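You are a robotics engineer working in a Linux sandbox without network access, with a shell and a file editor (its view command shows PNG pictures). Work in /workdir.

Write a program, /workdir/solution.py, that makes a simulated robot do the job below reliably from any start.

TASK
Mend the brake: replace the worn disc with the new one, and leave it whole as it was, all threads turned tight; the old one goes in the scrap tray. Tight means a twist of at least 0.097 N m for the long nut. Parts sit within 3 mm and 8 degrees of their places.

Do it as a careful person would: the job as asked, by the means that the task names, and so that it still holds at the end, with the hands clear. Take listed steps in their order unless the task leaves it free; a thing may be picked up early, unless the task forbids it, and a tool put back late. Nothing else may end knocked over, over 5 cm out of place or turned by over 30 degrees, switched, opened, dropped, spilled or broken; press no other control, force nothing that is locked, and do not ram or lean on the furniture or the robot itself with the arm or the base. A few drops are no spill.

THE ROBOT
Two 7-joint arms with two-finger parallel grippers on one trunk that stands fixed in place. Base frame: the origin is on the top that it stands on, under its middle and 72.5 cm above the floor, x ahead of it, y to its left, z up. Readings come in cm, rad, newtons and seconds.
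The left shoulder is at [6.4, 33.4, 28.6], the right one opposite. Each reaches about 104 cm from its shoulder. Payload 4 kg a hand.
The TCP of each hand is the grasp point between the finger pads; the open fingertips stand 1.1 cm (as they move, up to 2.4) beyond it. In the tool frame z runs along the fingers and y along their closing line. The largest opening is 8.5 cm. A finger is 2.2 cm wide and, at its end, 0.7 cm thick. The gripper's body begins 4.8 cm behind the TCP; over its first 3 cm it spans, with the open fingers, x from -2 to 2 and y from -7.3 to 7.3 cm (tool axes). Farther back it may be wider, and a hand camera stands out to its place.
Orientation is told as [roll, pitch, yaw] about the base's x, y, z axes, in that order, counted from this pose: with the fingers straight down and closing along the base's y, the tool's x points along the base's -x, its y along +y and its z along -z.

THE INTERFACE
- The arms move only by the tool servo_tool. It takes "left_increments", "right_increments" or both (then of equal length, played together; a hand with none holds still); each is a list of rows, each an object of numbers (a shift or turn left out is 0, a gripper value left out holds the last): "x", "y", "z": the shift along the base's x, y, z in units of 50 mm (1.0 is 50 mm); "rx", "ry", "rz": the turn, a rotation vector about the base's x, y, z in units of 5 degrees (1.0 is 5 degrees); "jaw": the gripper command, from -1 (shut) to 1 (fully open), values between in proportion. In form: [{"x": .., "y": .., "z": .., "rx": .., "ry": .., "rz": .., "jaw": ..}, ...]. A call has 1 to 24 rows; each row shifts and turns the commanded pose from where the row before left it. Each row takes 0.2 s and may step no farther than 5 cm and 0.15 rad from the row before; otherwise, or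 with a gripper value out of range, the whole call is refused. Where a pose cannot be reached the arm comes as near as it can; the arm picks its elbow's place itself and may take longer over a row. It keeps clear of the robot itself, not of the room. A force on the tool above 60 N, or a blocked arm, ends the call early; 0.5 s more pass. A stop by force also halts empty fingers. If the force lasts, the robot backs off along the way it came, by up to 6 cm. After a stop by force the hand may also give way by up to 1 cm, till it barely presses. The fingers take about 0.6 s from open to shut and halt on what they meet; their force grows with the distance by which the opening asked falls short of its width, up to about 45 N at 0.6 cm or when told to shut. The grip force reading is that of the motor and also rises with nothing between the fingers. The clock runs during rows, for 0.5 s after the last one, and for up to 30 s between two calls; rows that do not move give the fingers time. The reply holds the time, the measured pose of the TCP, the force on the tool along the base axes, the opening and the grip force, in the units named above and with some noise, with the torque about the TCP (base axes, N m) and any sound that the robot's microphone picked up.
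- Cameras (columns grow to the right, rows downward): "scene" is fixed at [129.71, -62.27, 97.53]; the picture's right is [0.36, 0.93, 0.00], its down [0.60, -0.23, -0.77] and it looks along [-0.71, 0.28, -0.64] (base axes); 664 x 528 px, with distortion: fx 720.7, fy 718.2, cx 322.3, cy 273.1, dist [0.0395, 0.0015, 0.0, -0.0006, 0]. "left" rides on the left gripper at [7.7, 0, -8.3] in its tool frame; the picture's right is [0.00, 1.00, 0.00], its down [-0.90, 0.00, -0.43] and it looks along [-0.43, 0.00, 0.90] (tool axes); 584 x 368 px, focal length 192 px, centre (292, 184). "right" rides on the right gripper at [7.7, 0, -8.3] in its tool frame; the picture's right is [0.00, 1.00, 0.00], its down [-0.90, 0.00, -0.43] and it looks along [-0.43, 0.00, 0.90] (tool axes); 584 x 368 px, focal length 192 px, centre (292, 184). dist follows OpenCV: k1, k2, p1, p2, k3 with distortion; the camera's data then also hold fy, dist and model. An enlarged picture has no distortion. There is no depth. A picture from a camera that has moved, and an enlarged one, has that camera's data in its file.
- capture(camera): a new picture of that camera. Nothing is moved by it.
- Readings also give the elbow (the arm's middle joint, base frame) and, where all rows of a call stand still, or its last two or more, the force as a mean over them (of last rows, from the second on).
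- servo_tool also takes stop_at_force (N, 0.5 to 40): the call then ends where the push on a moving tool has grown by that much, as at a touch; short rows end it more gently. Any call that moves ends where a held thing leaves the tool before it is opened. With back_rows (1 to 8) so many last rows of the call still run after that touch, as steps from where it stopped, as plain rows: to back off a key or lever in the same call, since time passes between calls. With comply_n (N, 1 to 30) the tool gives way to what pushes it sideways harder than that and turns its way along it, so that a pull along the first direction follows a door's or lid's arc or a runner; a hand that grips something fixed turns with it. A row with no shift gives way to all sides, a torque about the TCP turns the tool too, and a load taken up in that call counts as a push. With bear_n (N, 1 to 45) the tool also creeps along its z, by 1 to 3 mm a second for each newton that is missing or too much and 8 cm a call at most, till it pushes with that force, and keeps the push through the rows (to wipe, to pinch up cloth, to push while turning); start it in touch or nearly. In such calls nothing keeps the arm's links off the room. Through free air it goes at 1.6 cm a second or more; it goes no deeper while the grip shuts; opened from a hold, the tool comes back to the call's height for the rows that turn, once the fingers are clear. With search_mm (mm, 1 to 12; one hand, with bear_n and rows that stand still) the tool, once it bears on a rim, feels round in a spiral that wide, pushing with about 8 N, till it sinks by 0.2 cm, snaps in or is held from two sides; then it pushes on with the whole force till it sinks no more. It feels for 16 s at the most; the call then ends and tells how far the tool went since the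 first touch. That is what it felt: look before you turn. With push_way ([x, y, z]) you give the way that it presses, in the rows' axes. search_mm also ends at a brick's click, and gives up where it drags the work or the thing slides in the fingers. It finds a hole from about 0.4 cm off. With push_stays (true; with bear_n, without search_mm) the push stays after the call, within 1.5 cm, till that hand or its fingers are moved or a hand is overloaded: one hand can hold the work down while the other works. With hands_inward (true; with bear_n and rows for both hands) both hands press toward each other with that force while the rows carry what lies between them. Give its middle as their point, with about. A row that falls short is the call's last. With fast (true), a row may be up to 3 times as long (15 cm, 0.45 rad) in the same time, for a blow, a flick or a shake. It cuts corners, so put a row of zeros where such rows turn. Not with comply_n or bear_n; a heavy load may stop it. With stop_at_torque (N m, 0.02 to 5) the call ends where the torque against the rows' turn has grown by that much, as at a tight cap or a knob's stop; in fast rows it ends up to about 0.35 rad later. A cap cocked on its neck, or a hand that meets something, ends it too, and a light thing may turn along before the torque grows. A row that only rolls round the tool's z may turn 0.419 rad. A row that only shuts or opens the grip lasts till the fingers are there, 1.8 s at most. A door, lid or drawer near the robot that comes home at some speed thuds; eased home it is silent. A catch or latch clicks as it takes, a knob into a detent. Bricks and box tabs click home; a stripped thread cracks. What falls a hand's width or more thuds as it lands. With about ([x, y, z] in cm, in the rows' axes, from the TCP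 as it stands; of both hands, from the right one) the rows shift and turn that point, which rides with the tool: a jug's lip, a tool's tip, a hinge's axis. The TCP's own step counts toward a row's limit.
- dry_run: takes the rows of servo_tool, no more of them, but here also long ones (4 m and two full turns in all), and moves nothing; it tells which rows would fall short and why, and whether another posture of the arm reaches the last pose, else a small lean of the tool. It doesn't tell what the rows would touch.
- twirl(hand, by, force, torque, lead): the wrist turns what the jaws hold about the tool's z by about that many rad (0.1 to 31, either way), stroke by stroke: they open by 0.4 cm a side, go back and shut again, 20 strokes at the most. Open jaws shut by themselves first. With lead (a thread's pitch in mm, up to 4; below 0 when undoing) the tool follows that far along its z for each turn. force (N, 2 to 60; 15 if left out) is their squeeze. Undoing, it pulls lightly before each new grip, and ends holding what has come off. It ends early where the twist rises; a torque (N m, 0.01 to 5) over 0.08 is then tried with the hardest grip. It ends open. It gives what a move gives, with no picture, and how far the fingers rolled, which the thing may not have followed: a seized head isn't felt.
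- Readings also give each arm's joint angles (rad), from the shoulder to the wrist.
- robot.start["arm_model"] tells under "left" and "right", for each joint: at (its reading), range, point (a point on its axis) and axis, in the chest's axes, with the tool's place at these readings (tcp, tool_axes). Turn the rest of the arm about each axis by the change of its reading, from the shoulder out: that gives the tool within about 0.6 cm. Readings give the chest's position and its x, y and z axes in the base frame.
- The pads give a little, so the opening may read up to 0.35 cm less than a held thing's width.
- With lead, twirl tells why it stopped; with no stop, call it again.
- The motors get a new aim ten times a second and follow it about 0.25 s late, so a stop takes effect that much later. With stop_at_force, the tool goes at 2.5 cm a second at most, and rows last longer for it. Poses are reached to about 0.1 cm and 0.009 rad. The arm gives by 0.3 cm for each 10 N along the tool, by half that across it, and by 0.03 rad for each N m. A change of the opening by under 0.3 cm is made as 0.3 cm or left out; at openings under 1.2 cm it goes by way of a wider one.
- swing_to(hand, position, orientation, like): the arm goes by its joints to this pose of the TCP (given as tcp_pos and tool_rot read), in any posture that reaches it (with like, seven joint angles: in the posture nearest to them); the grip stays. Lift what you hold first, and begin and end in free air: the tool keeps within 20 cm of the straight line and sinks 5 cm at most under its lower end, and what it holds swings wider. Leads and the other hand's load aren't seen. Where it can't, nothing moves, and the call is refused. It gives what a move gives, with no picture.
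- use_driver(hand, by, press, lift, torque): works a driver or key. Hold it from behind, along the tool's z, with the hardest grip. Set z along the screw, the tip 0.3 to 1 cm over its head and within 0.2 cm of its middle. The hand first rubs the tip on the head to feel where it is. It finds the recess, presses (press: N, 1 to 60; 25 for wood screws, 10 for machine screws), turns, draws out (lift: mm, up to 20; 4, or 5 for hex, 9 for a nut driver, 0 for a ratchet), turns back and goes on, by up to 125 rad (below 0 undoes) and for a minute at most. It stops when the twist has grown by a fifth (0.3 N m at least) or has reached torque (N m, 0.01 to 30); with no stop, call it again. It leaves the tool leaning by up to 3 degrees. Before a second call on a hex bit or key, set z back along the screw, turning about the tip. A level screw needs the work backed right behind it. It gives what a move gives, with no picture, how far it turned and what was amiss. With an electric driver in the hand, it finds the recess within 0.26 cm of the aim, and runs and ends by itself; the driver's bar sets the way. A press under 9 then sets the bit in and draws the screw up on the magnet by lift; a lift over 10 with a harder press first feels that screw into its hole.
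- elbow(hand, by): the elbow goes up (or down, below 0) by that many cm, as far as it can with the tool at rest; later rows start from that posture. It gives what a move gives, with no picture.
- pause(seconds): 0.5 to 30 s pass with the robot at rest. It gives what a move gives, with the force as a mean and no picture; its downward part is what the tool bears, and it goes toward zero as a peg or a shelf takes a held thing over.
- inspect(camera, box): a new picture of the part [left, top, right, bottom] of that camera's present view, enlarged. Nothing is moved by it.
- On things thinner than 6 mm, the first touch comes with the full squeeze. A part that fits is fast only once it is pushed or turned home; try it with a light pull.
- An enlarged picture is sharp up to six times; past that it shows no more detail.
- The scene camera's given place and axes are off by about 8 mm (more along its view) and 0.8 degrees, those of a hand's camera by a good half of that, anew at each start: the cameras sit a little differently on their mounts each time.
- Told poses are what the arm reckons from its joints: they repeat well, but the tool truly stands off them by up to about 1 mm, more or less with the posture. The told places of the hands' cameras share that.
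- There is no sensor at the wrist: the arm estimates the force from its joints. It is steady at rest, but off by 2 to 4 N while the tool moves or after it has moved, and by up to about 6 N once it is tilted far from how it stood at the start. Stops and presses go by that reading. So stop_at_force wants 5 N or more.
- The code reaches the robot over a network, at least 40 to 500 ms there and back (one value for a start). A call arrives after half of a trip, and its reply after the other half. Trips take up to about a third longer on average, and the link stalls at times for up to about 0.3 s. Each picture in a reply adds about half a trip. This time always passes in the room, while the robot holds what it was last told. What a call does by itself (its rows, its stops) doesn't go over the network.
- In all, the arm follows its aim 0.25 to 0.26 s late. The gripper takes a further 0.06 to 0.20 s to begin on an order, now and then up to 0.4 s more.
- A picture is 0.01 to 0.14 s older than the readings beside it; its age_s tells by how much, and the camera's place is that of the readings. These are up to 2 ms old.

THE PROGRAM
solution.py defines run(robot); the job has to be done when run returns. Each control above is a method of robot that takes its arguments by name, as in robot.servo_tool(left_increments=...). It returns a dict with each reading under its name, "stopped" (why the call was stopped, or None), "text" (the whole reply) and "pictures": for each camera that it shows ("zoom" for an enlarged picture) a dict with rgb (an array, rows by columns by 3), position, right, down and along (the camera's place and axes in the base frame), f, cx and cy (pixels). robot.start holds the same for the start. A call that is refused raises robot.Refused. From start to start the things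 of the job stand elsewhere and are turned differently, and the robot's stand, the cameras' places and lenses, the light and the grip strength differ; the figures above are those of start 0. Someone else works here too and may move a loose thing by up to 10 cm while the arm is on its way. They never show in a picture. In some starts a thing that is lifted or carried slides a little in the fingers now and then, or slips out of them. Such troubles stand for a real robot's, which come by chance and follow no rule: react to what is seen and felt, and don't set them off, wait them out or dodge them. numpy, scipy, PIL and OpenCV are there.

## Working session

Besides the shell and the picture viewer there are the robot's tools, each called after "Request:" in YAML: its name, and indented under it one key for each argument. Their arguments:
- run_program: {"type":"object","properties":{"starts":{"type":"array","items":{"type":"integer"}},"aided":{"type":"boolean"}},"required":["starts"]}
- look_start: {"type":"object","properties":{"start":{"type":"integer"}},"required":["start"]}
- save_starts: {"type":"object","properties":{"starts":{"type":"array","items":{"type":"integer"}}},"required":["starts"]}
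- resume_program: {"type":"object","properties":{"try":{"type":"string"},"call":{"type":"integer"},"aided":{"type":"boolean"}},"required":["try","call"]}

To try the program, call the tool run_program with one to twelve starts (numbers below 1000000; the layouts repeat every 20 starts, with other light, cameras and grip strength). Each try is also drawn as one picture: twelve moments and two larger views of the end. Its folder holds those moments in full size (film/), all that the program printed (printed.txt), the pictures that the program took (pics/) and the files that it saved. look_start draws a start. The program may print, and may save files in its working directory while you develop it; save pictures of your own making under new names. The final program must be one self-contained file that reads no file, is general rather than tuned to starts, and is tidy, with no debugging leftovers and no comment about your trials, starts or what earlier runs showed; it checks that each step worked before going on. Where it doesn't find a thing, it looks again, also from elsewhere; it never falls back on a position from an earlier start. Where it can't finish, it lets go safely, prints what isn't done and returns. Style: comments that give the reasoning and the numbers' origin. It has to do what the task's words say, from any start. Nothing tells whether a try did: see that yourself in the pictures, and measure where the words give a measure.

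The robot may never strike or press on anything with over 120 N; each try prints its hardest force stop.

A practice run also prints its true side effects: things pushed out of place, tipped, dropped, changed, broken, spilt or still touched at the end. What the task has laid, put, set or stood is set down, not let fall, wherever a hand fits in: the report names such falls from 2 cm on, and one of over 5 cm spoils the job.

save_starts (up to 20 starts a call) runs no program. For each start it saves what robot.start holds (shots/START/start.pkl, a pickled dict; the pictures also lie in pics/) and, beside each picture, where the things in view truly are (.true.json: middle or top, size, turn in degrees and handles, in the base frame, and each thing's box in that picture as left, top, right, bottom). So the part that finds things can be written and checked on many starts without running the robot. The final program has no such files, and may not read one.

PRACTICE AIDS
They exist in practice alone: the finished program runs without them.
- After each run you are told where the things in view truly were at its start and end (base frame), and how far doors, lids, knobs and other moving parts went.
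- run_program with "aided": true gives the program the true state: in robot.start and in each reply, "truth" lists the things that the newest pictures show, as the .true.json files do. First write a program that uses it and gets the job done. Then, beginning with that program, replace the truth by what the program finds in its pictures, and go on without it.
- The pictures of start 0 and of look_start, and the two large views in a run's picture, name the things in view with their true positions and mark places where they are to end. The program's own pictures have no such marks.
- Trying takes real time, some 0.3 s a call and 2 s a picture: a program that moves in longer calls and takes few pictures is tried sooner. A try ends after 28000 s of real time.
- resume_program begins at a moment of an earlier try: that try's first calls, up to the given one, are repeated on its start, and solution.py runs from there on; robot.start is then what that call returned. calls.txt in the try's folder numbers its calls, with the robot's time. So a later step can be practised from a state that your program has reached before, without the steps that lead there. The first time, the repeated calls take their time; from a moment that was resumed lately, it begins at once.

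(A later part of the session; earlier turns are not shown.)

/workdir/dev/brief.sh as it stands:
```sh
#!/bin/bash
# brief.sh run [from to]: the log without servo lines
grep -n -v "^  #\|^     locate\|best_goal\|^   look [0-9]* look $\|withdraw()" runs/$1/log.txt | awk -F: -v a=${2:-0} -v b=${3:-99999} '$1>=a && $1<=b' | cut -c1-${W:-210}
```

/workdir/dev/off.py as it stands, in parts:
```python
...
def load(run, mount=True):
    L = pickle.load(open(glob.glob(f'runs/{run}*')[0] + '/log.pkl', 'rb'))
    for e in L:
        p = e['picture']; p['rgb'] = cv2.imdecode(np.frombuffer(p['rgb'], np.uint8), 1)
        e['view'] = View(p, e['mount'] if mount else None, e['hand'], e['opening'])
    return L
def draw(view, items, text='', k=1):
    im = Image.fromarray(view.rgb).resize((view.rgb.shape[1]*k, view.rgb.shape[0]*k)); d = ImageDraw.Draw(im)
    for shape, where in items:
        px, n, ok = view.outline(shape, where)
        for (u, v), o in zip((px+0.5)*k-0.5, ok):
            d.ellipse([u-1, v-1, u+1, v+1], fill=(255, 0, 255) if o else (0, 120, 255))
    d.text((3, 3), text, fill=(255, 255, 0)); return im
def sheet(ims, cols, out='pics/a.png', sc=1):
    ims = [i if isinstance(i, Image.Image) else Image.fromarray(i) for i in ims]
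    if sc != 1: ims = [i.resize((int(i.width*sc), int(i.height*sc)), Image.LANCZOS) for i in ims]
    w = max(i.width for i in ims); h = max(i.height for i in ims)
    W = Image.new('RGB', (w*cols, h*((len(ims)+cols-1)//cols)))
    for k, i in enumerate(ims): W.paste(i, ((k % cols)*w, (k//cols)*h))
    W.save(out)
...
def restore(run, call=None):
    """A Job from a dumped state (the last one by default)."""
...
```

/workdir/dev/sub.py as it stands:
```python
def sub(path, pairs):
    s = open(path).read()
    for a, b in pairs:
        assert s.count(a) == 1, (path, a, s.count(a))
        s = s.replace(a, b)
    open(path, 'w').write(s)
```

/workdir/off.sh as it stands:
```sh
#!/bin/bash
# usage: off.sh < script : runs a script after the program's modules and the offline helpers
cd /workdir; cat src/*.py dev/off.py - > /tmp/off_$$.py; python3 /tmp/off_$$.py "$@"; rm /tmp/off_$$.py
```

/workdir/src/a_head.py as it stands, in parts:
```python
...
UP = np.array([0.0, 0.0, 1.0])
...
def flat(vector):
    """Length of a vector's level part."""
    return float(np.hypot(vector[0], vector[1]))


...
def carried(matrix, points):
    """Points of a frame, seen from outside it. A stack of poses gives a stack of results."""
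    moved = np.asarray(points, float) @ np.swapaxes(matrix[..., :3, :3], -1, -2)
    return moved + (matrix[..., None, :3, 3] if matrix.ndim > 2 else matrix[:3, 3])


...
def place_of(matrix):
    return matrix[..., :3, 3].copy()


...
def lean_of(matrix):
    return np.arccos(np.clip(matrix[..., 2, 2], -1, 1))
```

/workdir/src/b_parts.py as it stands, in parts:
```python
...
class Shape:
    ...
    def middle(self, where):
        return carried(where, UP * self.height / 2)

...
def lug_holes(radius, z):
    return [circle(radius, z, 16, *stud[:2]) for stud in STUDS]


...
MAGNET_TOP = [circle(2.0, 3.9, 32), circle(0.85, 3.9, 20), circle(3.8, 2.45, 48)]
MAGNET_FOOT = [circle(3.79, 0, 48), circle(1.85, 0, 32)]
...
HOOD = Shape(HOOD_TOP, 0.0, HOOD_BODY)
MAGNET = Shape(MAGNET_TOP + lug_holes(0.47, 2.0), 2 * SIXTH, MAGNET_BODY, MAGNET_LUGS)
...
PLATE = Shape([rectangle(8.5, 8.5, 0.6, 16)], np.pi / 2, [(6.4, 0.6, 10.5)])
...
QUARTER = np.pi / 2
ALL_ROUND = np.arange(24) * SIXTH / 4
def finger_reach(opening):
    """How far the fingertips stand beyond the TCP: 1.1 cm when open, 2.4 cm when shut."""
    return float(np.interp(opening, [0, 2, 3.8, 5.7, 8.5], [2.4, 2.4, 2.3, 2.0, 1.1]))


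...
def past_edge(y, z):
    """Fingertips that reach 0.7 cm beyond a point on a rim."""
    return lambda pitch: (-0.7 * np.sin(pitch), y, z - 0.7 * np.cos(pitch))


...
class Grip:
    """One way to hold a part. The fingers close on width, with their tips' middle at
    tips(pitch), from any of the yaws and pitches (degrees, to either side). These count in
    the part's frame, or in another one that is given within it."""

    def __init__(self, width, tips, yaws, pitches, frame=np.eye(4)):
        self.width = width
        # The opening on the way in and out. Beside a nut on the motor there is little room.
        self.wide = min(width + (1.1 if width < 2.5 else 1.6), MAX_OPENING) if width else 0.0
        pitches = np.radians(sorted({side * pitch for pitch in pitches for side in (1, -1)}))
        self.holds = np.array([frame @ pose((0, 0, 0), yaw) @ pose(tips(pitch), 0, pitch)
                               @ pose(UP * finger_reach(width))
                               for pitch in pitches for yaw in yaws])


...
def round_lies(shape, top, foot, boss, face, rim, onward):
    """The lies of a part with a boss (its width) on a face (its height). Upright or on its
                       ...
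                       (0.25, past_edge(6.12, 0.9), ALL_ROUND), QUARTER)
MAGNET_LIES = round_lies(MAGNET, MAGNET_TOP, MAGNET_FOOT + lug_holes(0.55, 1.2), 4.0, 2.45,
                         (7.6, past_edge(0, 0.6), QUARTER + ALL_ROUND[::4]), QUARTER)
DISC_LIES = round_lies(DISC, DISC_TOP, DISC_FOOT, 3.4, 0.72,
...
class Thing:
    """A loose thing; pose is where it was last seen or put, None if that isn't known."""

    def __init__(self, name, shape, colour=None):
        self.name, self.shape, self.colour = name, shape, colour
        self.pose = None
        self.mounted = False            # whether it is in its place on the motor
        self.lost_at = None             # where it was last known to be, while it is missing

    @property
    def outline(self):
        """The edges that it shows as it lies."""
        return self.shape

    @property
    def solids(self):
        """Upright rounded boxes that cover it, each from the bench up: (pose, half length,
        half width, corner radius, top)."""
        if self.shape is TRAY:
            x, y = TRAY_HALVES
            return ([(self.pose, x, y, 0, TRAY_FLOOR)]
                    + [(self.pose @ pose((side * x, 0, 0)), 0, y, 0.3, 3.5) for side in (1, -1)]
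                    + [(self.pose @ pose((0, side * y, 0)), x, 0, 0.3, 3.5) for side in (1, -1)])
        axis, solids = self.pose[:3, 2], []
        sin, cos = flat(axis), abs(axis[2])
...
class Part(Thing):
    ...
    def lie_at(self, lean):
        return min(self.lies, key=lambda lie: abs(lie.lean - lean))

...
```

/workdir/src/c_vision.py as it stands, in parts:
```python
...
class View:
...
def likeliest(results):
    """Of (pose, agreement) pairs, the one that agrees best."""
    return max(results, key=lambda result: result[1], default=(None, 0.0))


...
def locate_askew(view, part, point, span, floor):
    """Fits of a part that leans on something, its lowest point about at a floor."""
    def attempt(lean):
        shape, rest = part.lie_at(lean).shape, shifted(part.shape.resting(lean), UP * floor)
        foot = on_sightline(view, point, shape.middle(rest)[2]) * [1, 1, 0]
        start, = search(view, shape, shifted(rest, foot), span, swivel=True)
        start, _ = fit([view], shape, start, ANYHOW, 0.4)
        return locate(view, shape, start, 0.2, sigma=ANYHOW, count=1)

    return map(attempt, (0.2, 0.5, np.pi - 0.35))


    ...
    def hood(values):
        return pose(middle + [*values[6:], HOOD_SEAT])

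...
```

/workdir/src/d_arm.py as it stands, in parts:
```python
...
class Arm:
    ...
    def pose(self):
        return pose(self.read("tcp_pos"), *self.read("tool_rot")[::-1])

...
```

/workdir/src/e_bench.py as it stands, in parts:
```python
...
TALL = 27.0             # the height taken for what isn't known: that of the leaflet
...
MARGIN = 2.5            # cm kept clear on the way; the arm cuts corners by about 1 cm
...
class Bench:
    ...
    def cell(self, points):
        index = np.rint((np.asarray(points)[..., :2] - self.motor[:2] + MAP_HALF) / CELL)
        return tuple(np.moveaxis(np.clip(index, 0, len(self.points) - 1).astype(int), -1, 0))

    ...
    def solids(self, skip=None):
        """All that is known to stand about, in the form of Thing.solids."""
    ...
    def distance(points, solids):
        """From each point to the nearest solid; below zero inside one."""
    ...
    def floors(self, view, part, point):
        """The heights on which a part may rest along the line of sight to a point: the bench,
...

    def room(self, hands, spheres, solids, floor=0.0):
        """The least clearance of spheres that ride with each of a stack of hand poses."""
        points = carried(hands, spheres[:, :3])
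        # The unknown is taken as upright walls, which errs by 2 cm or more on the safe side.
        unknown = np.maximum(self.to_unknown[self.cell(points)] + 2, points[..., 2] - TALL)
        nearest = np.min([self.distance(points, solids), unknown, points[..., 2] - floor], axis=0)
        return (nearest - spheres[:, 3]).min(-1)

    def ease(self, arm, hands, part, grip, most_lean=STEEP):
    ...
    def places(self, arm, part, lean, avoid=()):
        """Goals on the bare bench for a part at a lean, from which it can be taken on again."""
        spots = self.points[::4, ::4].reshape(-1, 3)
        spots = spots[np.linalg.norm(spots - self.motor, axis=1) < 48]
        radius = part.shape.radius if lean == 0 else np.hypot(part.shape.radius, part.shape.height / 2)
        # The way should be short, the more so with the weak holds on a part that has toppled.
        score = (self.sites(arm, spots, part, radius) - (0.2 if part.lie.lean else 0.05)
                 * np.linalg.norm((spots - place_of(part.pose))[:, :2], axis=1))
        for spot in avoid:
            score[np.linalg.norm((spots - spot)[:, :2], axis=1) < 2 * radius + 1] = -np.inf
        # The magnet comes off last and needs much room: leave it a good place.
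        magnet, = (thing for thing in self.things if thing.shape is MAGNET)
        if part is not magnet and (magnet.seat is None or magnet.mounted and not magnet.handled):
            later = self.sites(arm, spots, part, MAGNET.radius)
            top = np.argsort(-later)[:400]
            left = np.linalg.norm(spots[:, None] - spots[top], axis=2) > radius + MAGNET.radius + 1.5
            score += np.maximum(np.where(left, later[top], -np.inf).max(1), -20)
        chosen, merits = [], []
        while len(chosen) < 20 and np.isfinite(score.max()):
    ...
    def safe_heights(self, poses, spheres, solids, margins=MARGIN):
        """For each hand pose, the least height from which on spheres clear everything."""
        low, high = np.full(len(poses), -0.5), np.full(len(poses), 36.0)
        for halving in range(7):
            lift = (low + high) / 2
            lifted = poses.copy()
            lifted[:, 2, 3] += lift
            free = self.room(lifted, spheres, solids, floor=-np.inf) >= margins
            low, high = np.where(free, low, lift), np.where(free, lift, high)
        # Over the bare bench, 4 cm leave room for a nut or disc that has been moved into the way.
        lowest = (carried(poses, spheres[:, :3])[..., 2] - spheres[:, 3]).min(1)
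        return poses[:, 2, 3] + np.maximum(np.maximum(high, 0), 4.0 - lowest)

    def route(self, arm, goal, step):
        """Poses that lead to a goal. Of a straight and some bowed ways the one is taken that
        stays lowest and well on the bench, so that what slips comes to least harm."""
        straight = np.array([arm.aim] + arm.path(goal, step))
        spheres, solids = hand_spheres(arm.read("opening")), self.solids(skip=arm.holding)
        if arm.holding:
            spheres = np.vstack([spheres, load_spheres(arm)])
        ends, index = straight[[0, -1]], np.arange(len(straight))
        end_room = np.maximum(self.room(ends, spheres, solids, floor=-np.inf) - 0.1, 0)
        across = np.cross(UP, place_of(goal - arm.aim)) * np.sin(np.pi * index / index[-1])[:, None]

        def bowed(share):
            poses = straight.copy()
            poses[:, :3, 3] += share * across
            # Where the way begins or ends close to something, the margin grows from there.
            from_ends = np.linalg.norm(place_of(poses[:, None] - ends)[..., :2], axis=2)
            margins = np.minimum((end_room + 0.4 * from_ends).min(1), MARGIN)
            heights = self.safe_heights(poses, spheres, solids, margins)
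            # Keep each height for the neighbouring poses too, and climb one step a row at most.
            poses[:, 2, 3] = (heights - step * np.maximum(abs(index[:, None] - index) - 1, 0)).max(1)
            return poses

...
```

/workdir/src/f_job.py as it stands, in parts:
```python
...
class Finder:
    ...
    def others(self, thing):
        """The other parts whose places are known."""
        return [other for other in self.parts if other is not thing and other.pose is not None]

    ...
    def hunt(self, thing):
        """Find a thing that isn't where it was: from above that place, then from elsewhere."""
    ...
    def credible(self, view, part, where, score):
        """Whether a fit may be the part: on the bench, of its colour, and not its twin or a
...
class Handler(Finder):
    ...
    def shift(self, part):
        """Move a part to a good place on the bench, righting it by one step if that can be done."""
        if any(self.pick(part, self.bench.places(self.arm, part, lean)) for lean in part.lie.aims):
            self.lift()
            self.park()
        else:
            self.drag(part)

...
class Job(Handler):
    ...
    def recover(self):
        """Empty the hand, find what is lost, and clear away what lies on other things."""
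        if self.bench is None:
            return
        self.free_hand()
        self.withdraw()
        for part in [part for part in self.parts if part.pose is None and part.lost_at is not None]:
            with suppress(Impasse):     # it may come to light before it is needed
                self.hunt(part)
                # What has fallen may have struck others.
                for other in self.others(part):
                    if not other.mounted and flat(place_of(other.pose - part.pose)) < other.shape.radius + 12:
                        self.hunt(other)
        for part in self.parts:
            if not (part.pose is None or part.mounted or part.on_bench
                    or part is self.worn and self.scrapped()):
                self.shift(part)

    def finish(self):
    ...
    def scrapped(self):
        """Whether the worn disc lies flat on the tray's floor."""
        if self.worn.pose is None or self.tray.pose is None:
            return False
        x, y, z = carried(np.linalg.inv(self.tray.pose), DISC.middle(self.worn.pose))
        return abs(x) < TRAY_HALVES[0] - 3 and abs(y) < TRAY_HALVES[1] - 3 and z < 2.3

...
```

```bash
cd /workdir && mkdir -p old/src_029 && cp src/*.py old/src_029/ && PYTHONDONTWRITEBYTECODE=1 PYTHONPATH=dev python3 - <<'E'
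from sub import sub
sub('src/b_parts.py', [
('''    tips(pitch), from any of the yaws and pitches (degrees, to either side). These count in
    the part's frame, or in another one that is given within it."""''',
'''    tips(pitch). The hand leans toward any of the yaws by any of the pitches (degrees), with its
    camera on either side. These count in the part's frame, or in one that is given within it."""'''),
('''        self.holds = np.array([frame @ pose((0, 0, 0), yaw) @ pose(tips(pitch), 0, pitch)
                               @ pose(UP * finger_reach(width))
                               for pitch in pitches for yaw in yaws])''',
'''        self.holds = np.array([frame @ pose((0, 0, 0), yaw + np.pi * (pitch < 0))
                               @ pose(tips(pitch), 0, pitch) @ pose(UP * finger_reach(width))
                               for pitch in pitches for yaw in yaws])'''),
('''MAGNET_LIES = round_lies(MAGNET, MAGNET_TOP, MAGNET_FOOT + lug_holes(0.55, 1.2), 4.0, 2.45,
                         (7.6, past_edge(0, 0.6), QUARTER + ALL_ROUND[::4]), QUARTER)''',
'''# The magnet's rim is taken from over a lug, so that none points down once it is on its side.
MAGNET_LIES = round_lies(MAGNET, MAGNET_TOP, MAGNET_FOOT + lug_holes(0.55, 1.2), 4.0, 2.45,
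                         (7.6, past_edge(0, 0.6), QUARTER + ALL_ROUND[::8]), QUARTER)'''),
])
sub('src/e_bench.py', [
('''    def room(self, hands, spheres, solids, floor=0.0):
        """The least clearance of spheres that ride with each of a stack of hand poses."""
        points = carried(hands, spheres[:, :3])
        # The unknown is taken as upright walls, which errs by 2 cm or more on the safe side.
        unknown = np.maximum(self.to_unknown[self.cell(points)] + 2, points[..., 2] - TALL)
        nearest = np.min([self.distance(points, solids), unknown, points[..., 2] - floor], axis=0)
        return (nearest - spheres[:, 3]).min(-1)
''',
'''    def rooms(self, hands, spheres, solids):
        """The least clearances of spheres that ride with each of a stack of hand poses: from
        the solids, from the unknown and from the bench's top."""
        points = carried(hands, spheres[:, :3])
        # The unknown is taken as upright walls, which errs by 2 cm or more on the safe side.
        unknown = np.maximum(self.to_unknown[self.cell(points)] + 2, points[..., 2] - TALL)
        return (np.array([self.distance(points, solids), unknown, points[..., 2]]) - spheres[:, 3]).min(-1)

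    def room(self, hands, spheres, solids):
        return self.rooms(hands, spheres, solids).min(0)
'''),
('''        """For each hand pose, the least height from which on spheres clear everything."""''',
'''        """For each hand pose, the least height from which on spheres clear the solids and the
        unknown, each by its margin."""'''),
('''            free = self.room(lifted, spheres, solids, floor=-np.inf) >= margins
''', '''            free = (self.rooms(lifted, spheres, solids)[:2] >= margins).all(0)
'''),
('''        lowest = (carried(poses, spheres[:, :3])[..., 2] - spheres[:, 3]).min(1)
        return poses[:, 2, 3] + np.maximum(np.maximum(high, 0), 4.0 - lowest)
''', '''        return poses[:, 2, 3] + np.maximum(np.maximum(high, 0), 4.0 - self.rooms(poses, spheres, [])[2])
'''),
('''        end_room = np.maximum(self.room(ends, spheres, solids, floor=-np.inf) - 0.1, 0)
''', '''        # The hand first rises clear of solids. It may well begin within the unknown's allowance.
        end_room = np.maximum(self.rooms(ends, spheres, solids)[:2] - 0.1, [[0], [-2]])
'''),
('''            margins = np.minimum((end_room + 0.4 * from_ends).min(1), MARGIN)
''', '''            margins = np.minimum((end_room[:, None] + 0.4 * from_ends).min(2), MARGIN)
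'''),
])
E
grep -n "floor=" src/*.py dev/*.py; dev/brief.sh 029_start120 | tail -40
```

```text
src/c_vision.py:265:def locate_resting(view, part, point, span, floor=0.0):
559: TROUBLE in park the hand can't get there: out of reach
560: TROUBLE in recover the hand can't get there: out of reach
561:STATE recover 304
563:   look 82 check_grasp [('hood', (63.2, 0.2, 30.3), -3.0, 5)]
564: check_grasp hood 0.87/0.90 fit [-1.45,0.09,-9.37]@[-119.8,-4.8,-8.5] was [-1.47,-0.0,-9.39]@[-119.8,-4.8,-8.6] 
568: TROUBLE in set_down the hand can't get there: out of reach
569: TROUBLE in park the hand can't get there: out of reach
570: TROUBLE in recover the hand can't get there: out of reach
571:STATE recover 308
573:   look 83 check_grasp [('hood', (63.1, 0.2, 33.1), -4.0, 7)]
574: check_grasp hood 0.83/0.86 fit [-1.48,0.1,-9.41]@[-119.8,-4.8,-8.7] was [-1.47,-0.0,-9.39]@[-119.8,-4.8,-8.6] 
578: TROUBLE in set_down the hand can't get there: out of reach
579: TROUBLE in park the hand can't get there: out of reach
580: TROUBLE in recover the hand can't get there: out of reach
581:STATE recover 312
583:   look 84 check_grasp [('hood', (63.3, -1.7, 35.0), 1.0, 9)]
584: check_grasp hood 0.78/0.82 fit [-1.54,0.05,-9.43]@[-119.8,-5.1,-9.0] was [-1.47,-0.0,-9.39]@[-119.8,-4.8,-8.6] 
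588: TROUBLE in set_down the hand can't get there: out of reach
589: TROUBLE in park the hand can't get there: out of reach
590: TROUBLE in recover the hand can't get there: out of reach
591:STATE recover 316
593:   look 85 check_grasp [('hood', (63.2, -3.3, 35.8), 5.0, 9)]
594: check_grasp hood 0.82/0.85 fit [-1.49,0.07,-9.45]@[-119.8,-4.9,-8.8] was [-1.47,0.0,-9.39]@[-119.8,-4.8,-8.6] 
597:   look 86 check_grasp [('hood', (50.8, -9.3, 14.8), 86.0, 0)]
598: check_grasp hood 0.47/0.81 fit [-1.41,0.06,-10.15]@[-119.9,-4.8,-8.3] was [-1.47,0.0,-9.39]@[-119.8,-4.8,-8.6] CHANGED [-1.41,0.06,-10.15]@[-119.9,-4.8,-8.3]
605: set_down() -> True 
606:   look 87 look [('hood', (50.9, -9.1, 4.3), 86.0, 0)]
608: park() -> True 
611: recover() -> None 
612: take_off(hood) -> None 
613: best_hold(hood) -> ([50.93,-9.23,0.0]@[89.8,0.0,0.0],.,[0.0,0.0,9.4]@[135.0,0.0,0.0]) 
620: pick(hood) -> True 
622:   look 89 check_grasp [('hood', (50.9, -9.1, 5.8), 86.0, 0)]
623: check_grasp hood 0.93/0.93 fit [-0.06,0.07,-9.45]@[-135.1,0.2,-0.1] was [-0.01,-0.0,-9.41]@[-135.1,0.2,-0.1] 
626:   look 90 check_grasp [('hood', (34.9, -18.1, 23.5), -3.0, 0)]
627: check_grasp hood 0.46/0.91 fit [-0.16,0.07,-9.44]@[-135.1,-0.0,-0.2] was [-0.01,0.0,-9.41]@[-135.1,0.2,-0.1] 
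637:   look 91 look [('hood', (35.0, -18.0, 14.0), -4.0, 0)]
639: put_on(hood) -> None 
640:STATE finish 346
643:cpu 55.088325074
```

```bash
cd /workdir && W=230 dev/brief.sh 029_start116 | grep -v "identify\|look " | tail -40; echo; W=230 dev/brief.sh 029_start137 | head -150 | tail -70
```

```text
426: best_hold(long nut 2) -> ([50.51,-20.5,13.35]@[-1.2,0.0,0.0],.,[0.0,0.0,3.25]@[180.0,0.0,0.0]) 
433: pick(long nut 2) -> True 
439: check_grasp long nut 2 0.93/0.93 fit [-0.01,0.04,-3.4]@[-179.8,-0.4,-0.2] was [0.05,-0.0,-3.23]@[-179.8,0.0,-0.3] 
444: check_grasp long nut 2 0.94/0.94 fit [0.0,-0.05,-3.35]@[-179.8,-0.3,-0.5] was [0.05,-0.0,-3.23]@[-179.8,0.0,-0.3] 
450: set_down() -> True 
453: park() -> True 
454: take_off(long nut 2) -> None 
455:STEP 4 take off the long nut 3
456: best_hold(long nut 3) -> ([59.17,-20.48,13.35]@[-0.6,0.0,0.0],.,[0.0,0.0,3.25]@[180.0,0.0,0.0]) 
465: pick(long nut 3) -> True 
471: check_grasp long nut 3 0.82/0.89 fit [-0.2,0.0,-3.1]@[-179.5,1.3,0.6] was [-0.06,-0.0,-3.2]@[180.0,-0.1,-0.1] 
475: check_grasp long nut 3 0.84/0.91 fit [-0.15,-0.01,-3.11]@[-179.8,0.9,0.2] was [-0.06,0.0,-3.2]@[180.0,-0.1,-0.1] 
482: set_down() -> True 
485: park() -> True 
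486: take_off(long nut 3) -> None 
487:STEP 5 take off the magnet
488: best_hold(magnet) -> ([54.86,-17.99,11.35]@[0.0,0.0,0.0],.,[0.0,0.0,4.97]@[-165.0,0.0,0.0]) 
495: pick(magnet) -> True 
498: check_grasp magnet 0.87/0.91 fit [0.0,0.02,-5.07]@[164.9,-0.4,-0.3] was [-0.04,-0.0,-4.96]@[164.8,0.0,-0.4] 
502: check_grasp magnet 0.81/0.90 fit [-0.1,-0.01,-5.02]@[165.0,-0.8,-0.1] was [-0.04,-0.0,-4.96]@[164.8,0.0,-0.4] 
508: set_down() -> True 
511: park() -> True 
512: take_off(magnet) -> None 
513:STEP 6 put the worn disc in the scrap tray
514:STATE step 290
518: best_hold(worn disc) -> ([54.87,-17.95,10.5]@[0.3,0.0,0.0],.,[-0.05,-0.03,3.38]@[-150.0,5.0,0.0]) 
526: pick(worn disc) -> True 
529: check_grasp worn disc 0.82/0.91 fit [0.37,-0.05,-3.28]@[150.8,6.2,-3.7] was [0.29,0.0,-3.34]@[149.9,4.3,-2.6] 
533: check_grasp worn disc 0.96/0.96 fit [0.32,0.0,-3.33]@[149.9,4.4,-2.7] was [0.29,0.0,-3.34]@[149.9,4.3,-2.6] 
538: check_grasp worn disc 0.95/0.95 fit [0.3,-0.02,-3.35]@[149.9,4.4,-2.6] was [0.29,0.0,-3.34]@[149.9,4.3,-2.6] 
544: set_down() -> True 
547: scrap() -> None 
548:STEP 7 fit the new disc
549:STATE step 311
550: take_off(new disc) -> None 
650: take_bearings(new disc) -> None None
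664: TROUBLE in hunt the new disc is not to be seen
665: TROUBLE in put_on the new disc is not to be seen
666:STATE finish 378
669:cpu 1753.986062577

205: check_grasp worn disc 0.87/0.87 fit [0.0,-0.03,-3.32]@[90.2,-0.1,-0.0] was [0.0,0.0,-3.28]@[90.2,0.0,0.0] 
208:   look 34 check_grasp [('disc', (22.0, 24.3, 9.4), 105.0, 0)]
209: check_grasp worn disc 0.99/1.00 fit [-0.0,-0.02,-3.32]@[90.7,0.0,-0.7] was [0.0,0.0,-3.28]@[90.2,0.0,0.0] 
213:   look 36 check_grasp [('disc', (22.0, 24.3, 5.4), 106.0, 0)]
214: check_grasp worn disc 1.00/1.00 fit [0.01,0.0,-3.3]@[90.3,-0.0,-0.1] was [0.0,0.0,-3.28]@[90.2,0.0,0.0] 
220: set_down() -> True 
221:   look 37 look [('disc', (22.0, 24.4, 1.5), 106.0, 0)]
223: scrap() -> None 
224:STEP 7 fit the new disc
225:STATE step 129
226: take_off(new disc) -> None 
227: best_hold(new disc) -> ([26.98,-10.91,0.0]@[-15.1,0.0,0.0],.,[0.05,0.03,3.38]@[-150.0,-5.0,0.0]) 
234: pick(new disc) -> True 
236:   look 39 check_grasp [('new', (27.0, -10.9, 2.5), 166.0, 0)]
237: check_grasp new disc 1.00/1.00 fit [-0.21,-0.06,-3.44]@[150.0,-4.2,2.7] was [-0.22,-0.0,-3.37]@[150.0,-4.2,2.7] 
240:   look 40 check_grasp [('new', (18.0, 5.0, 18.8), -150.0, 0)]
241: check_grasp new disc 0.97/0.97 fit [-0.23,-0.04,-3.42]@[150.0,-4.2,2.6] was [-0.22,0.0,-3.37]@[150.0,-4.2,2.7] 
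248:   look 41 look [('new', (18.0, 5.0, 11.6), -150.0, 0)]
250: put_on(new disc) -> None 
251:STEP 8 fit the magnet
252: take_off(magnet) -> None 
253: best_hold(magnet) -> ([26.36,-23.97,0.0]@[40.8,0.0,0.0],.,[0.1,-0.0,5.12]@[180.0,-10.0,0.0]) 
260: pick(magnet) -> True 
262:   look 43 check_grasp [('magnet', (25.6, -23.2, 3.4), 41.0, 0)]
263: check_grasp magnet 0.93/0.93 fit [-0.82,-0.06,-5.11]@[-179.9,-10.7,0.2] was [-0.72,0.0,-5.16]@[179.9,-9.9,-0.0] 
265:CHAOS magnet [17.95,5.09,18.04]@[-29.8,0.0,0.0]
268: TROUBLE in put_on the magnet slipped out of the fingers
269:STATE recover 153
273:   look 44 look [('magnet', (18.3, 6.3, 14.7), -36.0, 13)]
283: take_bearings(magnet) -> None [17.39,5.11,12.87]@[-156.4,-10.4,7.4]
284: identify(magnet) -> True [17.9  5.  14. ] [17.39,5.11,12.87]@[-156.4,-10.4,7.4] mounted False
285: hunt(magnet) -> None [17.39,5.11,12.87]@[-156.4,-10.4,7.4]
286: best_hold(magnet) -> ([17.39,5.11,12.87]@[-156.4,-10.4,7.4],.,[0.0,0.0,4.97]@[30.0,0.0,0.0]) 
293: pick(magnet) -> True 
295:   look 48 check_grasp [('magnet', (18.2, 6.3, 17.8), -36.0, 12)]
296: check_grasp magnet 0.93/0.94 fit [-0.02,-0.04,-4.84]@[-30.3,1.3,-0.9] was [0.07,0.0,-4.89]@[-29.8,0.1,-0.2] 
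298:CHAOS magnet [20.73,-3.16,18.58]@[-165.0,-6.5,4.5]
300: TROUBLE in set_down the magnet slipped out of the fingers
301: TROUBLE in park the magnet slipped out of the fingers
302: TROUBLE in shift the magnet slipped out of the fingers
303: TROUBLE in recover the magnet slipped out of the fingers
304:STATE recover 168
308:   look 49 look [('magnet', (17.8, -10.4, 3.6), -93.0, 60), ('hood', (10.5, -17.4, 4.3), 83.0, 0)]
310: identify(magnet) -> False [17.9 -9.7  1.9] None mounted False
312: identify(magnet) -> False [17.9  5.  14. ] None mounted False
314: identify(magnet) -> False [14.9  5.3  2. ] None mounted False
318: identify(magnet) -> False [18.6 -9.7  2. ] None mounted False
320: identify(magnet) -> False [19.4  6.1  2. ] None mounted False
324: identify(magnet) -> False [17.9 -9.7  2. ] None mounted False
326: identify(magnet) -> False [17.9  5.  14. ] None mounted False
328: identify(magnet) -> False [14.9  9.1  1.9] None mounted False
332: identify(magnet) -> False [17.9 -9.7  2. ] None mounted False
334: identify(magnet) -> False [17.9  5.  14. ] None mounted False
337: identify(magnet) -> False [12.6  4.6  1.9] None mounted False
341: identify(magnet) -> False [17.9  5.  14. ] None mounted False
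343: identify(magnet) -> False [ 17.9 -11.2   2. ] None mounted False
345: identify(magnet) -> False [20.9  7.6  1.9] None mounted False
350: identify(magnet) -> False [17.1 -9.7  2. ] None mounted False
352: identify(magnet) -> False [17.9  5.  14. ] None mounted False
354: identify(magnet) -> False [11.9  7.6  2. ] None mounted False
356: identify(magnet) -> False [8.9 9.1 2. ] None mounted False
358: identify(magnet) -> False [1.4 1.6 2. ] None mounted False
363: identify(magnet) -> False [17.9 -8.9  1.9] None mounted False
365: identify(magnet) -> False [17.9  5.  14. ] None mounted False
367: identify(magnet) -> False [15.6  9.1  1.9] None mounted False
368: TROUBLE in hunt the magnet is not to be seen
369: recover() -> None 
370: take_off(magnet) -> None 
374: identify(magnet) -> False [18.6 -9.7  2. ] None mounted False
377: identify(magnet) -> False [17.9  5.  14. ] None mounted False
```

```bash
cd /workdir && W=230 dev/brief.sh 029_start116 | grep -v "identify" | head -60;  W=250 dev/brief.sh 029_start116 548 700 | head -40; ./off.sh <<'E'
L = load('029_start137')
sheet([L[k]['view'].rgb for k in (49,50,54,57)], 2)
E
```

```text
1:STEP 0 find the motor
5:   look 0 sight_hood [('new', (37.9, -24.7, 1.1), 171.0, 0), ('hood', (55.0, -18.0, 14.0), 0.0, 0), ('tray', (77.0, -20.9, 1.8), 9.0, 0)]
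8:   look 1 visit 
10:   look 2 sight_hood 
13:   look 3 sight_hood 
16:   look 4 sight_hood 
19:   look 5 visit 
21:     spot [37.7,-24.59,0.0]@[-20.0,0.0,0.0]
22:     spot [76.53,-20.51,0.0]@[9.0,0.0,0.0]
23: visit() -> True 
24:STEP 1 take off the hood
25: best_hold(hood) -> ([54.87,-17.99,9.7]@[0.0,0.0,0.0],.,[0.0,0.0,9.4]@[-165.0,0.0,0.0]) 
32: pick(hood) -> True 
34:   look 7 check_grasp [('hood', (55.0, -17.9, 20.3), 0.0, 0)]
35: check_grasp hood 0.90/0.90 fit [0.02,-0.11,-9.41]@[165.3,-0.1,0.4] was [0.04,-0.0,-9.42]@[165.3,-0.1,0.4] 
37:CHAOS hood [30.74,-14.13,5.7]@[15.3,0.0,-0.0]
39: TROUBLE in set_down the hood slipped out of the fingers
40: TROUBLE in park the hood slipped out of the fingers
41: TROUBLE in take_off the hood slipped out of the fingers
42:STATE recover 22
46:   look 8 look [('new', (37.9, -24.8, 1.1), 172.0, 0), ('magnet', (55.0, -17.0, 13.3), 0.0, 0), ('nut', (50.7, -20.5, 14.4), 0.0, 0), ('hood', (35.5, -22.4, 4.7), 20.0, 4), ('disc', (55.0, -18.0, 11.6), 0.0, 0)]
55: take_bearings(hood) -> None [35.57,-22.62,0.48]@[-94.5,-2.6,3.0]
57: hunt(hood) -> None [35.57,-22.62,0.48]@[-94.5,-2.6,3.0]
68:   look 15 look [('nut', (55.0, -13.0, 14.4), 0.0, 0), ('nut', (59.3, -20.5, 14.4), 0.0, 0)]
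180: take_bearings(new disc) -> None None
201: take_bearings(new disc) -> None None
219: TROUBLE in hunt the new disc is not to be seen
220: best_hold(hood) -> ([35.57,-22.62,0.48]@[-94.5,-2.6,3.0],.,[0.03,0.05,9.49]@[-120.0,-5.0,0.0]) 
227: pick(hood) -> True 
229:   look 81 check_grasp [('hood', (35.6, -22.4, 6.2), 20.0, 4)]
230: check_grasp hood 0.89/0.91 fit [-0.71,0.05,-9.6]@[120.1,-2.4,4.0] was [-0.72,-0.0,-9.55]@[120.1,-2.3,4.1] 
232:CHAOS hood [36.12,-20.98,5.66]@[-71.9,-1.6,1.8]
234: TROUBLE in set_down the hood slipped out of the fingers
235: TROUBLE in park the hood slipped out of the fingers
236: TROUBLE in shift the hood slipped out of the fingers
237: TROUBLE in recover the hood slipped out of the fingers
238:STATE recover 131
242:   look 82 look [('new', (37.9, -24.6, 1.1), 172.0, 0), ('hood', (37.9, -23.1, 4.3), 27.0, 0)]
246: hunt(hood) -> None [37.75,-23.06,0.0]@[0.0,0.0,0.0]
365: take_bearings(new disc) -> None None
386: TROUBLE in hunt the new disc is not to be seen
387: recover() -> None 
388: take_off(hood) -> None 
389:STEP 2 take off the long nut 1
391:   look 146 uncover 
396: best_hold(long nut 1) -> ([54.86,-13.0,13.35]@[1.3,0.0,0.0],.,[0.0,0.0,3.25]@[180.0,0.0,0.0]) 
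403: pick(long nut 1) -> True 
408:   look 148 check_grasp [('nut', (55.0, -13.0, 17.2), 41.0, 0)]
409: check_grasp long nut 1 0.82/0.82 fit [0.02,0.01,-3.48]@[179.7,-0.3,-0.0] was [0.05,-0.0,-3.29]@[179.7,0.0,0.0] 
413:   look 149 check_grasp [('nut', (66.8, -5.1, 5.1), -179.0, 0)]
414: check_grasp long nut 1 0.84/0.84 fit [0.06,0.0,-3.34]@[179.7,-0.1,0.1] was [0.05,0.0,-3.29]@[179.7,0.0,0.0] 
420: set_down() -> True 
421:   look 150 look [('nut', (66.8, -5.1, 1.0), -179.0, 0)]
423: park() -> True 
424: take_off(long nut 1) -> None 
425:STEP 3 take off the long nut 2
426: best_hold(long nut 2) -> ([50.51,-20.5,13.35]@[-1.2,0.0,0.0],.,[0.0,0.0,3.25]@[180.0,0.0,0.0]) 
433: pick(long nut 2) -> True 
438:   look 152 check_grasp [('nut', (50.6, -20.6, 17.1), 49.0, 0)]
439: check_grasp long nut 2 0.93/0.93 fit [-0.01,0.04,-3.4]@[-179.8,-0.4,-0.2] was [0.05,-0.0,-3.23]@[-179.8,0.0,-0.3] 
548:STEP 7 fit the new disc
549:STATE step 311
550: take_off(new disc) -> None 
554: identify(new disc) -> False [ 36.2 -22.3   1. ] None mounted False
556: identify(new disc) -> False [ 54.7 -18.1  14. ] None mounted False
558: identify(new disc) -> False [22.7 -7.3  1. ] None mounted False
562: identify(new disc) -> False [ 40.7 -19.3   1. ] None mounted False
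564: identify(new disc) -> False [ 54.7 -18.1  14. ] None mounted False
567: identify(new disc) -> False [24.2 -8.8  1. ] None mounted False
569: identify(new disc) -> False [22.7 -7.3  1. ] None mounted False
573: identify(new disc) -> False [ 54.7 -18.1  14. ] None mounted False
575: identify(new disc) -> False [22.7 -6.6  1. ] None mounted False
577: identify(new disc) -> False [ 59.5 -14.1   1. ] None mounted False
579: identify(new disc) -> False [-61.5 -17.4   1. ] None mounted False
583: identify(new disc) -> False [ 35.5 -22.3   1. ] None mounted False
585: identify(new disc) -> False [ 43.  -22.3   1. ] None mounted False
587: identify(new disc) -> False [ 54.7 -18.1  14. ] None mounted False
591: identify(new disc) -> False [ 52.7 -20.8   1. ] None mounted False
593: identify(new disc) -> False [ 54.7 -18.1  14. ] None mounted False
595: identify(new disc) -> False [23.5 -8.8  1. ] None mounted False
597: identify(new disc) -> False [21.2 -8.1  1. ] None mounted False
602: identify(new disc) -> False [ 54.7 -18.1  14. ] None mounted False
604: identify(new disc) -> False [22.7 -7.3  1. ] None mounted False
606: identify(new disc) -> False [ 61.  -18.6   1. ] None mounted False
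611: identify(new disc) -> False [ 54.7 -18.1  14. ] None mounted False
614: identify(new disc) -> False [52.7 -8.8  1. ] None mounted False
616: identify(new disc) -> False [ 61.7 -26.1   1. ] None mounted False
618: identify(new disc) -> False [103.5  43.    1. ] None mounted False
620: identify(new disc) -> False [119.7  44.3   1. ] None mounted False
624: identify(new disc) -> False [ 34.7 -23.1   1. ] None mounted False
626: identify(new disc) -> False [ 31.7 -23.1   1. ] None mounted False
628: identify(new disc) -> False [ 52.  -17.1   1. ] None mounted False
630: identify(new disc) -> False [ 54.7 -18.1  14. ] None mounted False
632: identify(new disc) -> False [103.3  33.7   1. ] None mounted False
650: take_bearings(new disc) -> None None
651: identify(new disc) -> False [102.8  40.2   1. ] None mounted False
653: identify(new disc) -> False [-70.2  -3.8   1. ] None mounted False
657: identify(new disc) -> False [ 54.7 -18.1  14. ] None mounted False
659: identify(new disc) -> False [22.7 -6.6  1. ] None mounted False
661: identify(new disc) -> False [ 60.2 -14.1   1. ] None mounted False
```

View /workdir/pics/a.png

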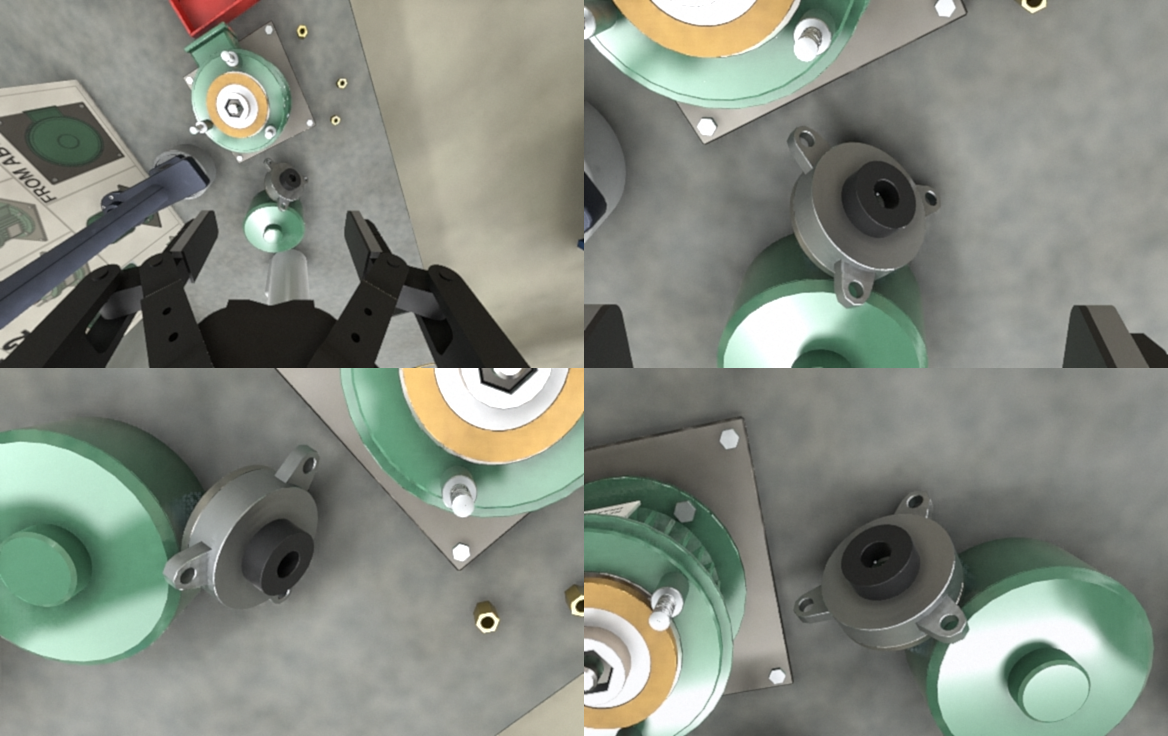

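```bash
cd /workdir && PYTHONDONTWRITEBYTECODE=1 PYTHONPATH=dev python3 - <<'E'
from sub import sub
sub('src/c_vision.py', [
('''    return map(attempt, (0.2, 0.5, np.pi - 0.35))''', '''    return map(attempt, (0.2, 0.5, 1.0, np.pi - 1.0, np.pi - 0.35))'''),
])
sub('src/b_parts.py', [
('''    @property
    def outline(self):
        """The edges that it shows as it lies."""
''', '''    @property
    def lost(self):
        return self.pose is None and self.lost_at is not None

    @property
    def outline(self):
        """The edges that it shows as it lies."""
'''),
])
sub('src/e_bench.py', [
('''        for spot in avoid:
            score[np.linalg.norm((spots - spot)[:, :2], axis=1) < 2 * radius + 1] = -np.inf
''', '''        for spot in [*avoid, *(thing.lost_at for thing in self.things if thing.lost)]:
            score[np.linalg.norm((spots - spot)[:, :2], axis=1) < radius + HOOD.radius] = -np.inf
'''),
])
sub('src/f_job.py', [
('''        for part in [part for part in self.parts if part.pose is None and part.lost_at is not None]:
            with suppress(Impasse):     # it may come to light before it is needed
                self.hunt(part)
                # What has fallen may have struck others.
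                for other in self.others(part):
                    if not other.mounted and flat(place_of(other.pose - part.pose)) < other.shape.radius + 12:
                        self.hunt(other)
        for part in self.parts:
            if not (part.pose is None or part.mounted or part.on_bench
                    or part is self.worn and self.scrapped()):
                self.shift(part)
''', '''        self.find_lost()
        for part in filter(self.in_the_way, self.parts):
            self.shift(part)
            self.find_lost()

    def find_lost(self):
        for part in [part for part in self.parts if part.lost]:
            with suppress(Impasse):     # it may come to light before it is needed
                self.hunt(part)
                # What has fallen may have struck others.
                for other in self.others(part):
                    if not other.mounted and flat(place_of(other.pose - part.pose)) < other.shape.radius + 12:
                        self.hunt(other)

    def in_the_way(self, part):
        """Whether a loose part lies on something else, or, being hollow, may hide what is lost."""
        if part.pose is None or part.mounted or part is self.worn and self.scrapped():
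            return False
        return not part.on_bench or part is self.hood and any(
            other.lost and flat(other.lost_at - place_of(part.pose)) < HOOD.radius for other in self.parts)
'''),
('''        """Empty the hand, find what is lost, and clear away what lies on other things."""''',
 '''        """Empty the hand, find what is lost, and clear away what is in the way."""'''),
])
E
./off.sh <<'E'
job = restore('029_start137', 168)
L = load('029_start137')
ims=[]
for k in (50,54,57):
    v = L[k]['view']; v.screens = [(PLATE, job.bench.plate)] + [(o.shape, o.pose) for o in job.others(job.magnet)]
    pt = L[k]['point']; t=time.time()
    res = [(r, fl) for fl in job.bench.floors(v, job.magnet, pt) for r in locate_askew(v, job.magnet, pt, 1.5+0.4*MAGNET.radius, fl)]
    for (w, s), fl in res: print(k, fl, place_of(w), MAGNET.middle(w), np.degrees(lean_of(w)).round(), round(s,2), job.credible(v, job.magnet, w, s))
    w, s = likeliest([r for r, _ in res]); print(time.time()-t)
    ims.append(draw(v, [(job.magnet.lie_at(lean_of(w)).shape, w)], f'{s:.2f}'))
sheet(ims, 2)
E
```

```text
50 0.0 [ 17.273 -10.207  -0.506] [ 17.631 -10.033   1.403] 12.0 0.37 False
50 0.0 [ 16.364 -10.74    1.031] [ 17.23  -10.15    2.676] 32.0 0.41 False
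50 0.0 [ 15.405 -10.739   2.425] [ 16.985 -10.13    3.393] 60.0 0.54 False
50 0.0 [17.571 -9.673  4.336] [ 16.002 -10.325   3.379] 119.0 0.56 True
50 0.0 [18.063 -9.586  3.594] [ 18.509 -10.106   1.768] 159.0 0.31 False
5.998324871063232
54 0.0 [ 17.175 -10.421  -0.476] [ 17.231 -10.343   1.471] 3.0 0.34 False
54 0.0 [ 15.505 -10.61    2.187] [ 16.427 -10.012   3.798] 34.0 0.42 False
54 0.0 [ 15.592 -10.739   2.498] [ 17.177 -10.126   3.455] 61.0 0.54 False
54 0.0 [17.67  -9.324  5.678] [ 16.154 -10.093   4.722] 119.0 0.52 False
54 0.0 [17.826 -9.049  4.857] [16.91  -9.008  3.135] 152.0 0.29 False
54 6.25 [16.799 -7.25   7.274] [17.208 -7.282  9.18 ] 12.0 0.22 False
54 6.25 [15.71  -8.923  6.991] [16.54  -8.577  8.721] 27.0 0.24 False
54 6.25 [17.97  -7.336 10.558] [16.44  -6.84  11.659] 56.0 0.19 False
54 6.25 [17.371 -9.1   11.059] [15.745 -9.281  9.998] 123.0 0.33 False
54 6.25 [17.27  -7.725  9.986] [16.792 -7.346  8.134] 162.0 0.17 False
13.958756685256958
57 0.0 [17.245 -9.753 -0.111] [17.639 -9.584  1.791] 13.0 0.41 False
57 0.0 [ 17.228 -10.81    2.358] [ 17.927 -10.005   3.99 ] 33.0 0.41 False
57 0.0 [ 15.598 -10.484   3.19 ] [17.148 -9.849  4.19 ] 59.0 0.94 True
57 0.0 [17.606 -9.658  4.376] [ 16.031 -10.312   3.43 ] 119.0 0.49 False
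57 0.0 [ 16.636 -10.062   4.916] [16.488 -9.372  3.098] 159.0 0.48 False
57 6.25 [19.451 -8.917  5.442] [19.45  -8.79   7.388] 4.0 0.31 False
57 6.25 [18.263 -9.749  7.218] [19.126 -9.165  8.867] 32.0 0.3 False
57 6.25 [17.17  -8.377  9.073] [18.804 -8.432 10.136] 57.0 0.27 False
57 6.25 [20.771 -7.745 11.392] [19.169 -7.577 10.293] 124.0 0.36 False
57 6.25 [19.667 -8.855  9.771] [20.017 -9.124  7.871] 167.0 0.33 False
13.263412237167358
```

View /workdir/pics/a.png

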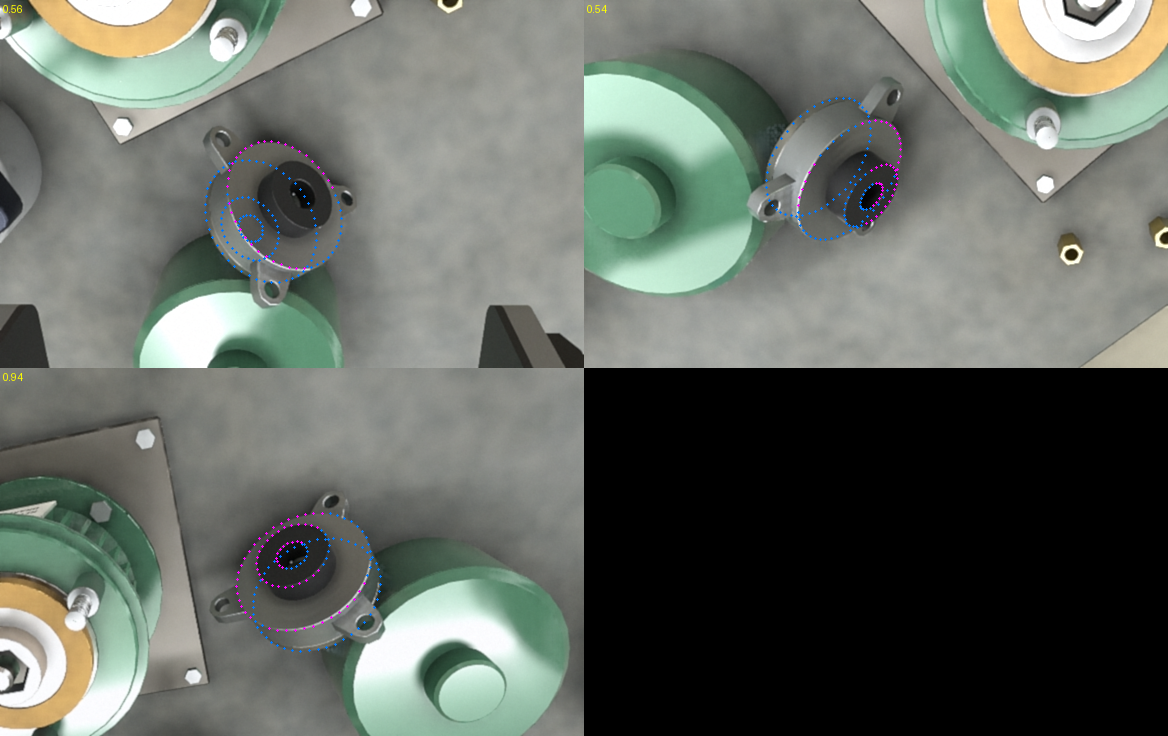

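```bash
cd /workdir && ./off.sh <<'E'
job = restore('029_start137', 168)
print(place_of(job.hood.pose), job.magnet.lost_at)
L = load('029_start137')
job.hood.pose = pose((10.5,-17.4,0))
for k in (50,54,57):
    v = L[k]['view']; v.screens = [(PLATE, job.bench.plate)] + [(o.shape, o.pose) for o in job.others(job.magnet)]
    pt = L[k]['point']
    for (w, s) in locate_askew(v, job.magnet, pt, 1.5+0.4*MAGNET.radius, 0): print(k, MAGNET.middle(w), np.degrees(lean_of(w)).round(), round(s,2))
E
```

```text
[ 13.807 -12.983   0.   ] [20.89  -2.924 20.465]
50 [ 17.59  -10.047   2.184] 13.0 0.35
50 [17.642 -9.809  3.705] 25.0 0.28
50 [17.115 -9.883  4.012] 61.0 0.75
50 [ 16.034 -10.257   3.594] 119.0 0.79
50 [18.451 -9.895  3.368] 152.0 0.46
54 [ 16.682 -10.207   3.015] 21.0 0.28
54 [ 16.443 -10.382   2.697] 28.0 0.24
54 [17.104 -9.787  4.313] 61.0 0.72
54 [ 15.946 -10.168   3.867] 119.0 0.57
54 [ 17.407 -10.105   2.762] 148.0 0.27
57 [18.17  -9.683  0.494] 9.0 0.37
57 [17.473 -9.778  3.866] 31.0 0.35
57 [16.838 -9.966  3.021] 59.0 0.69
57 [ 16.048 -10.291   3.543] 119.0 0.75
57 [17.844 -9.56   2.536] 159.0 0.49
```

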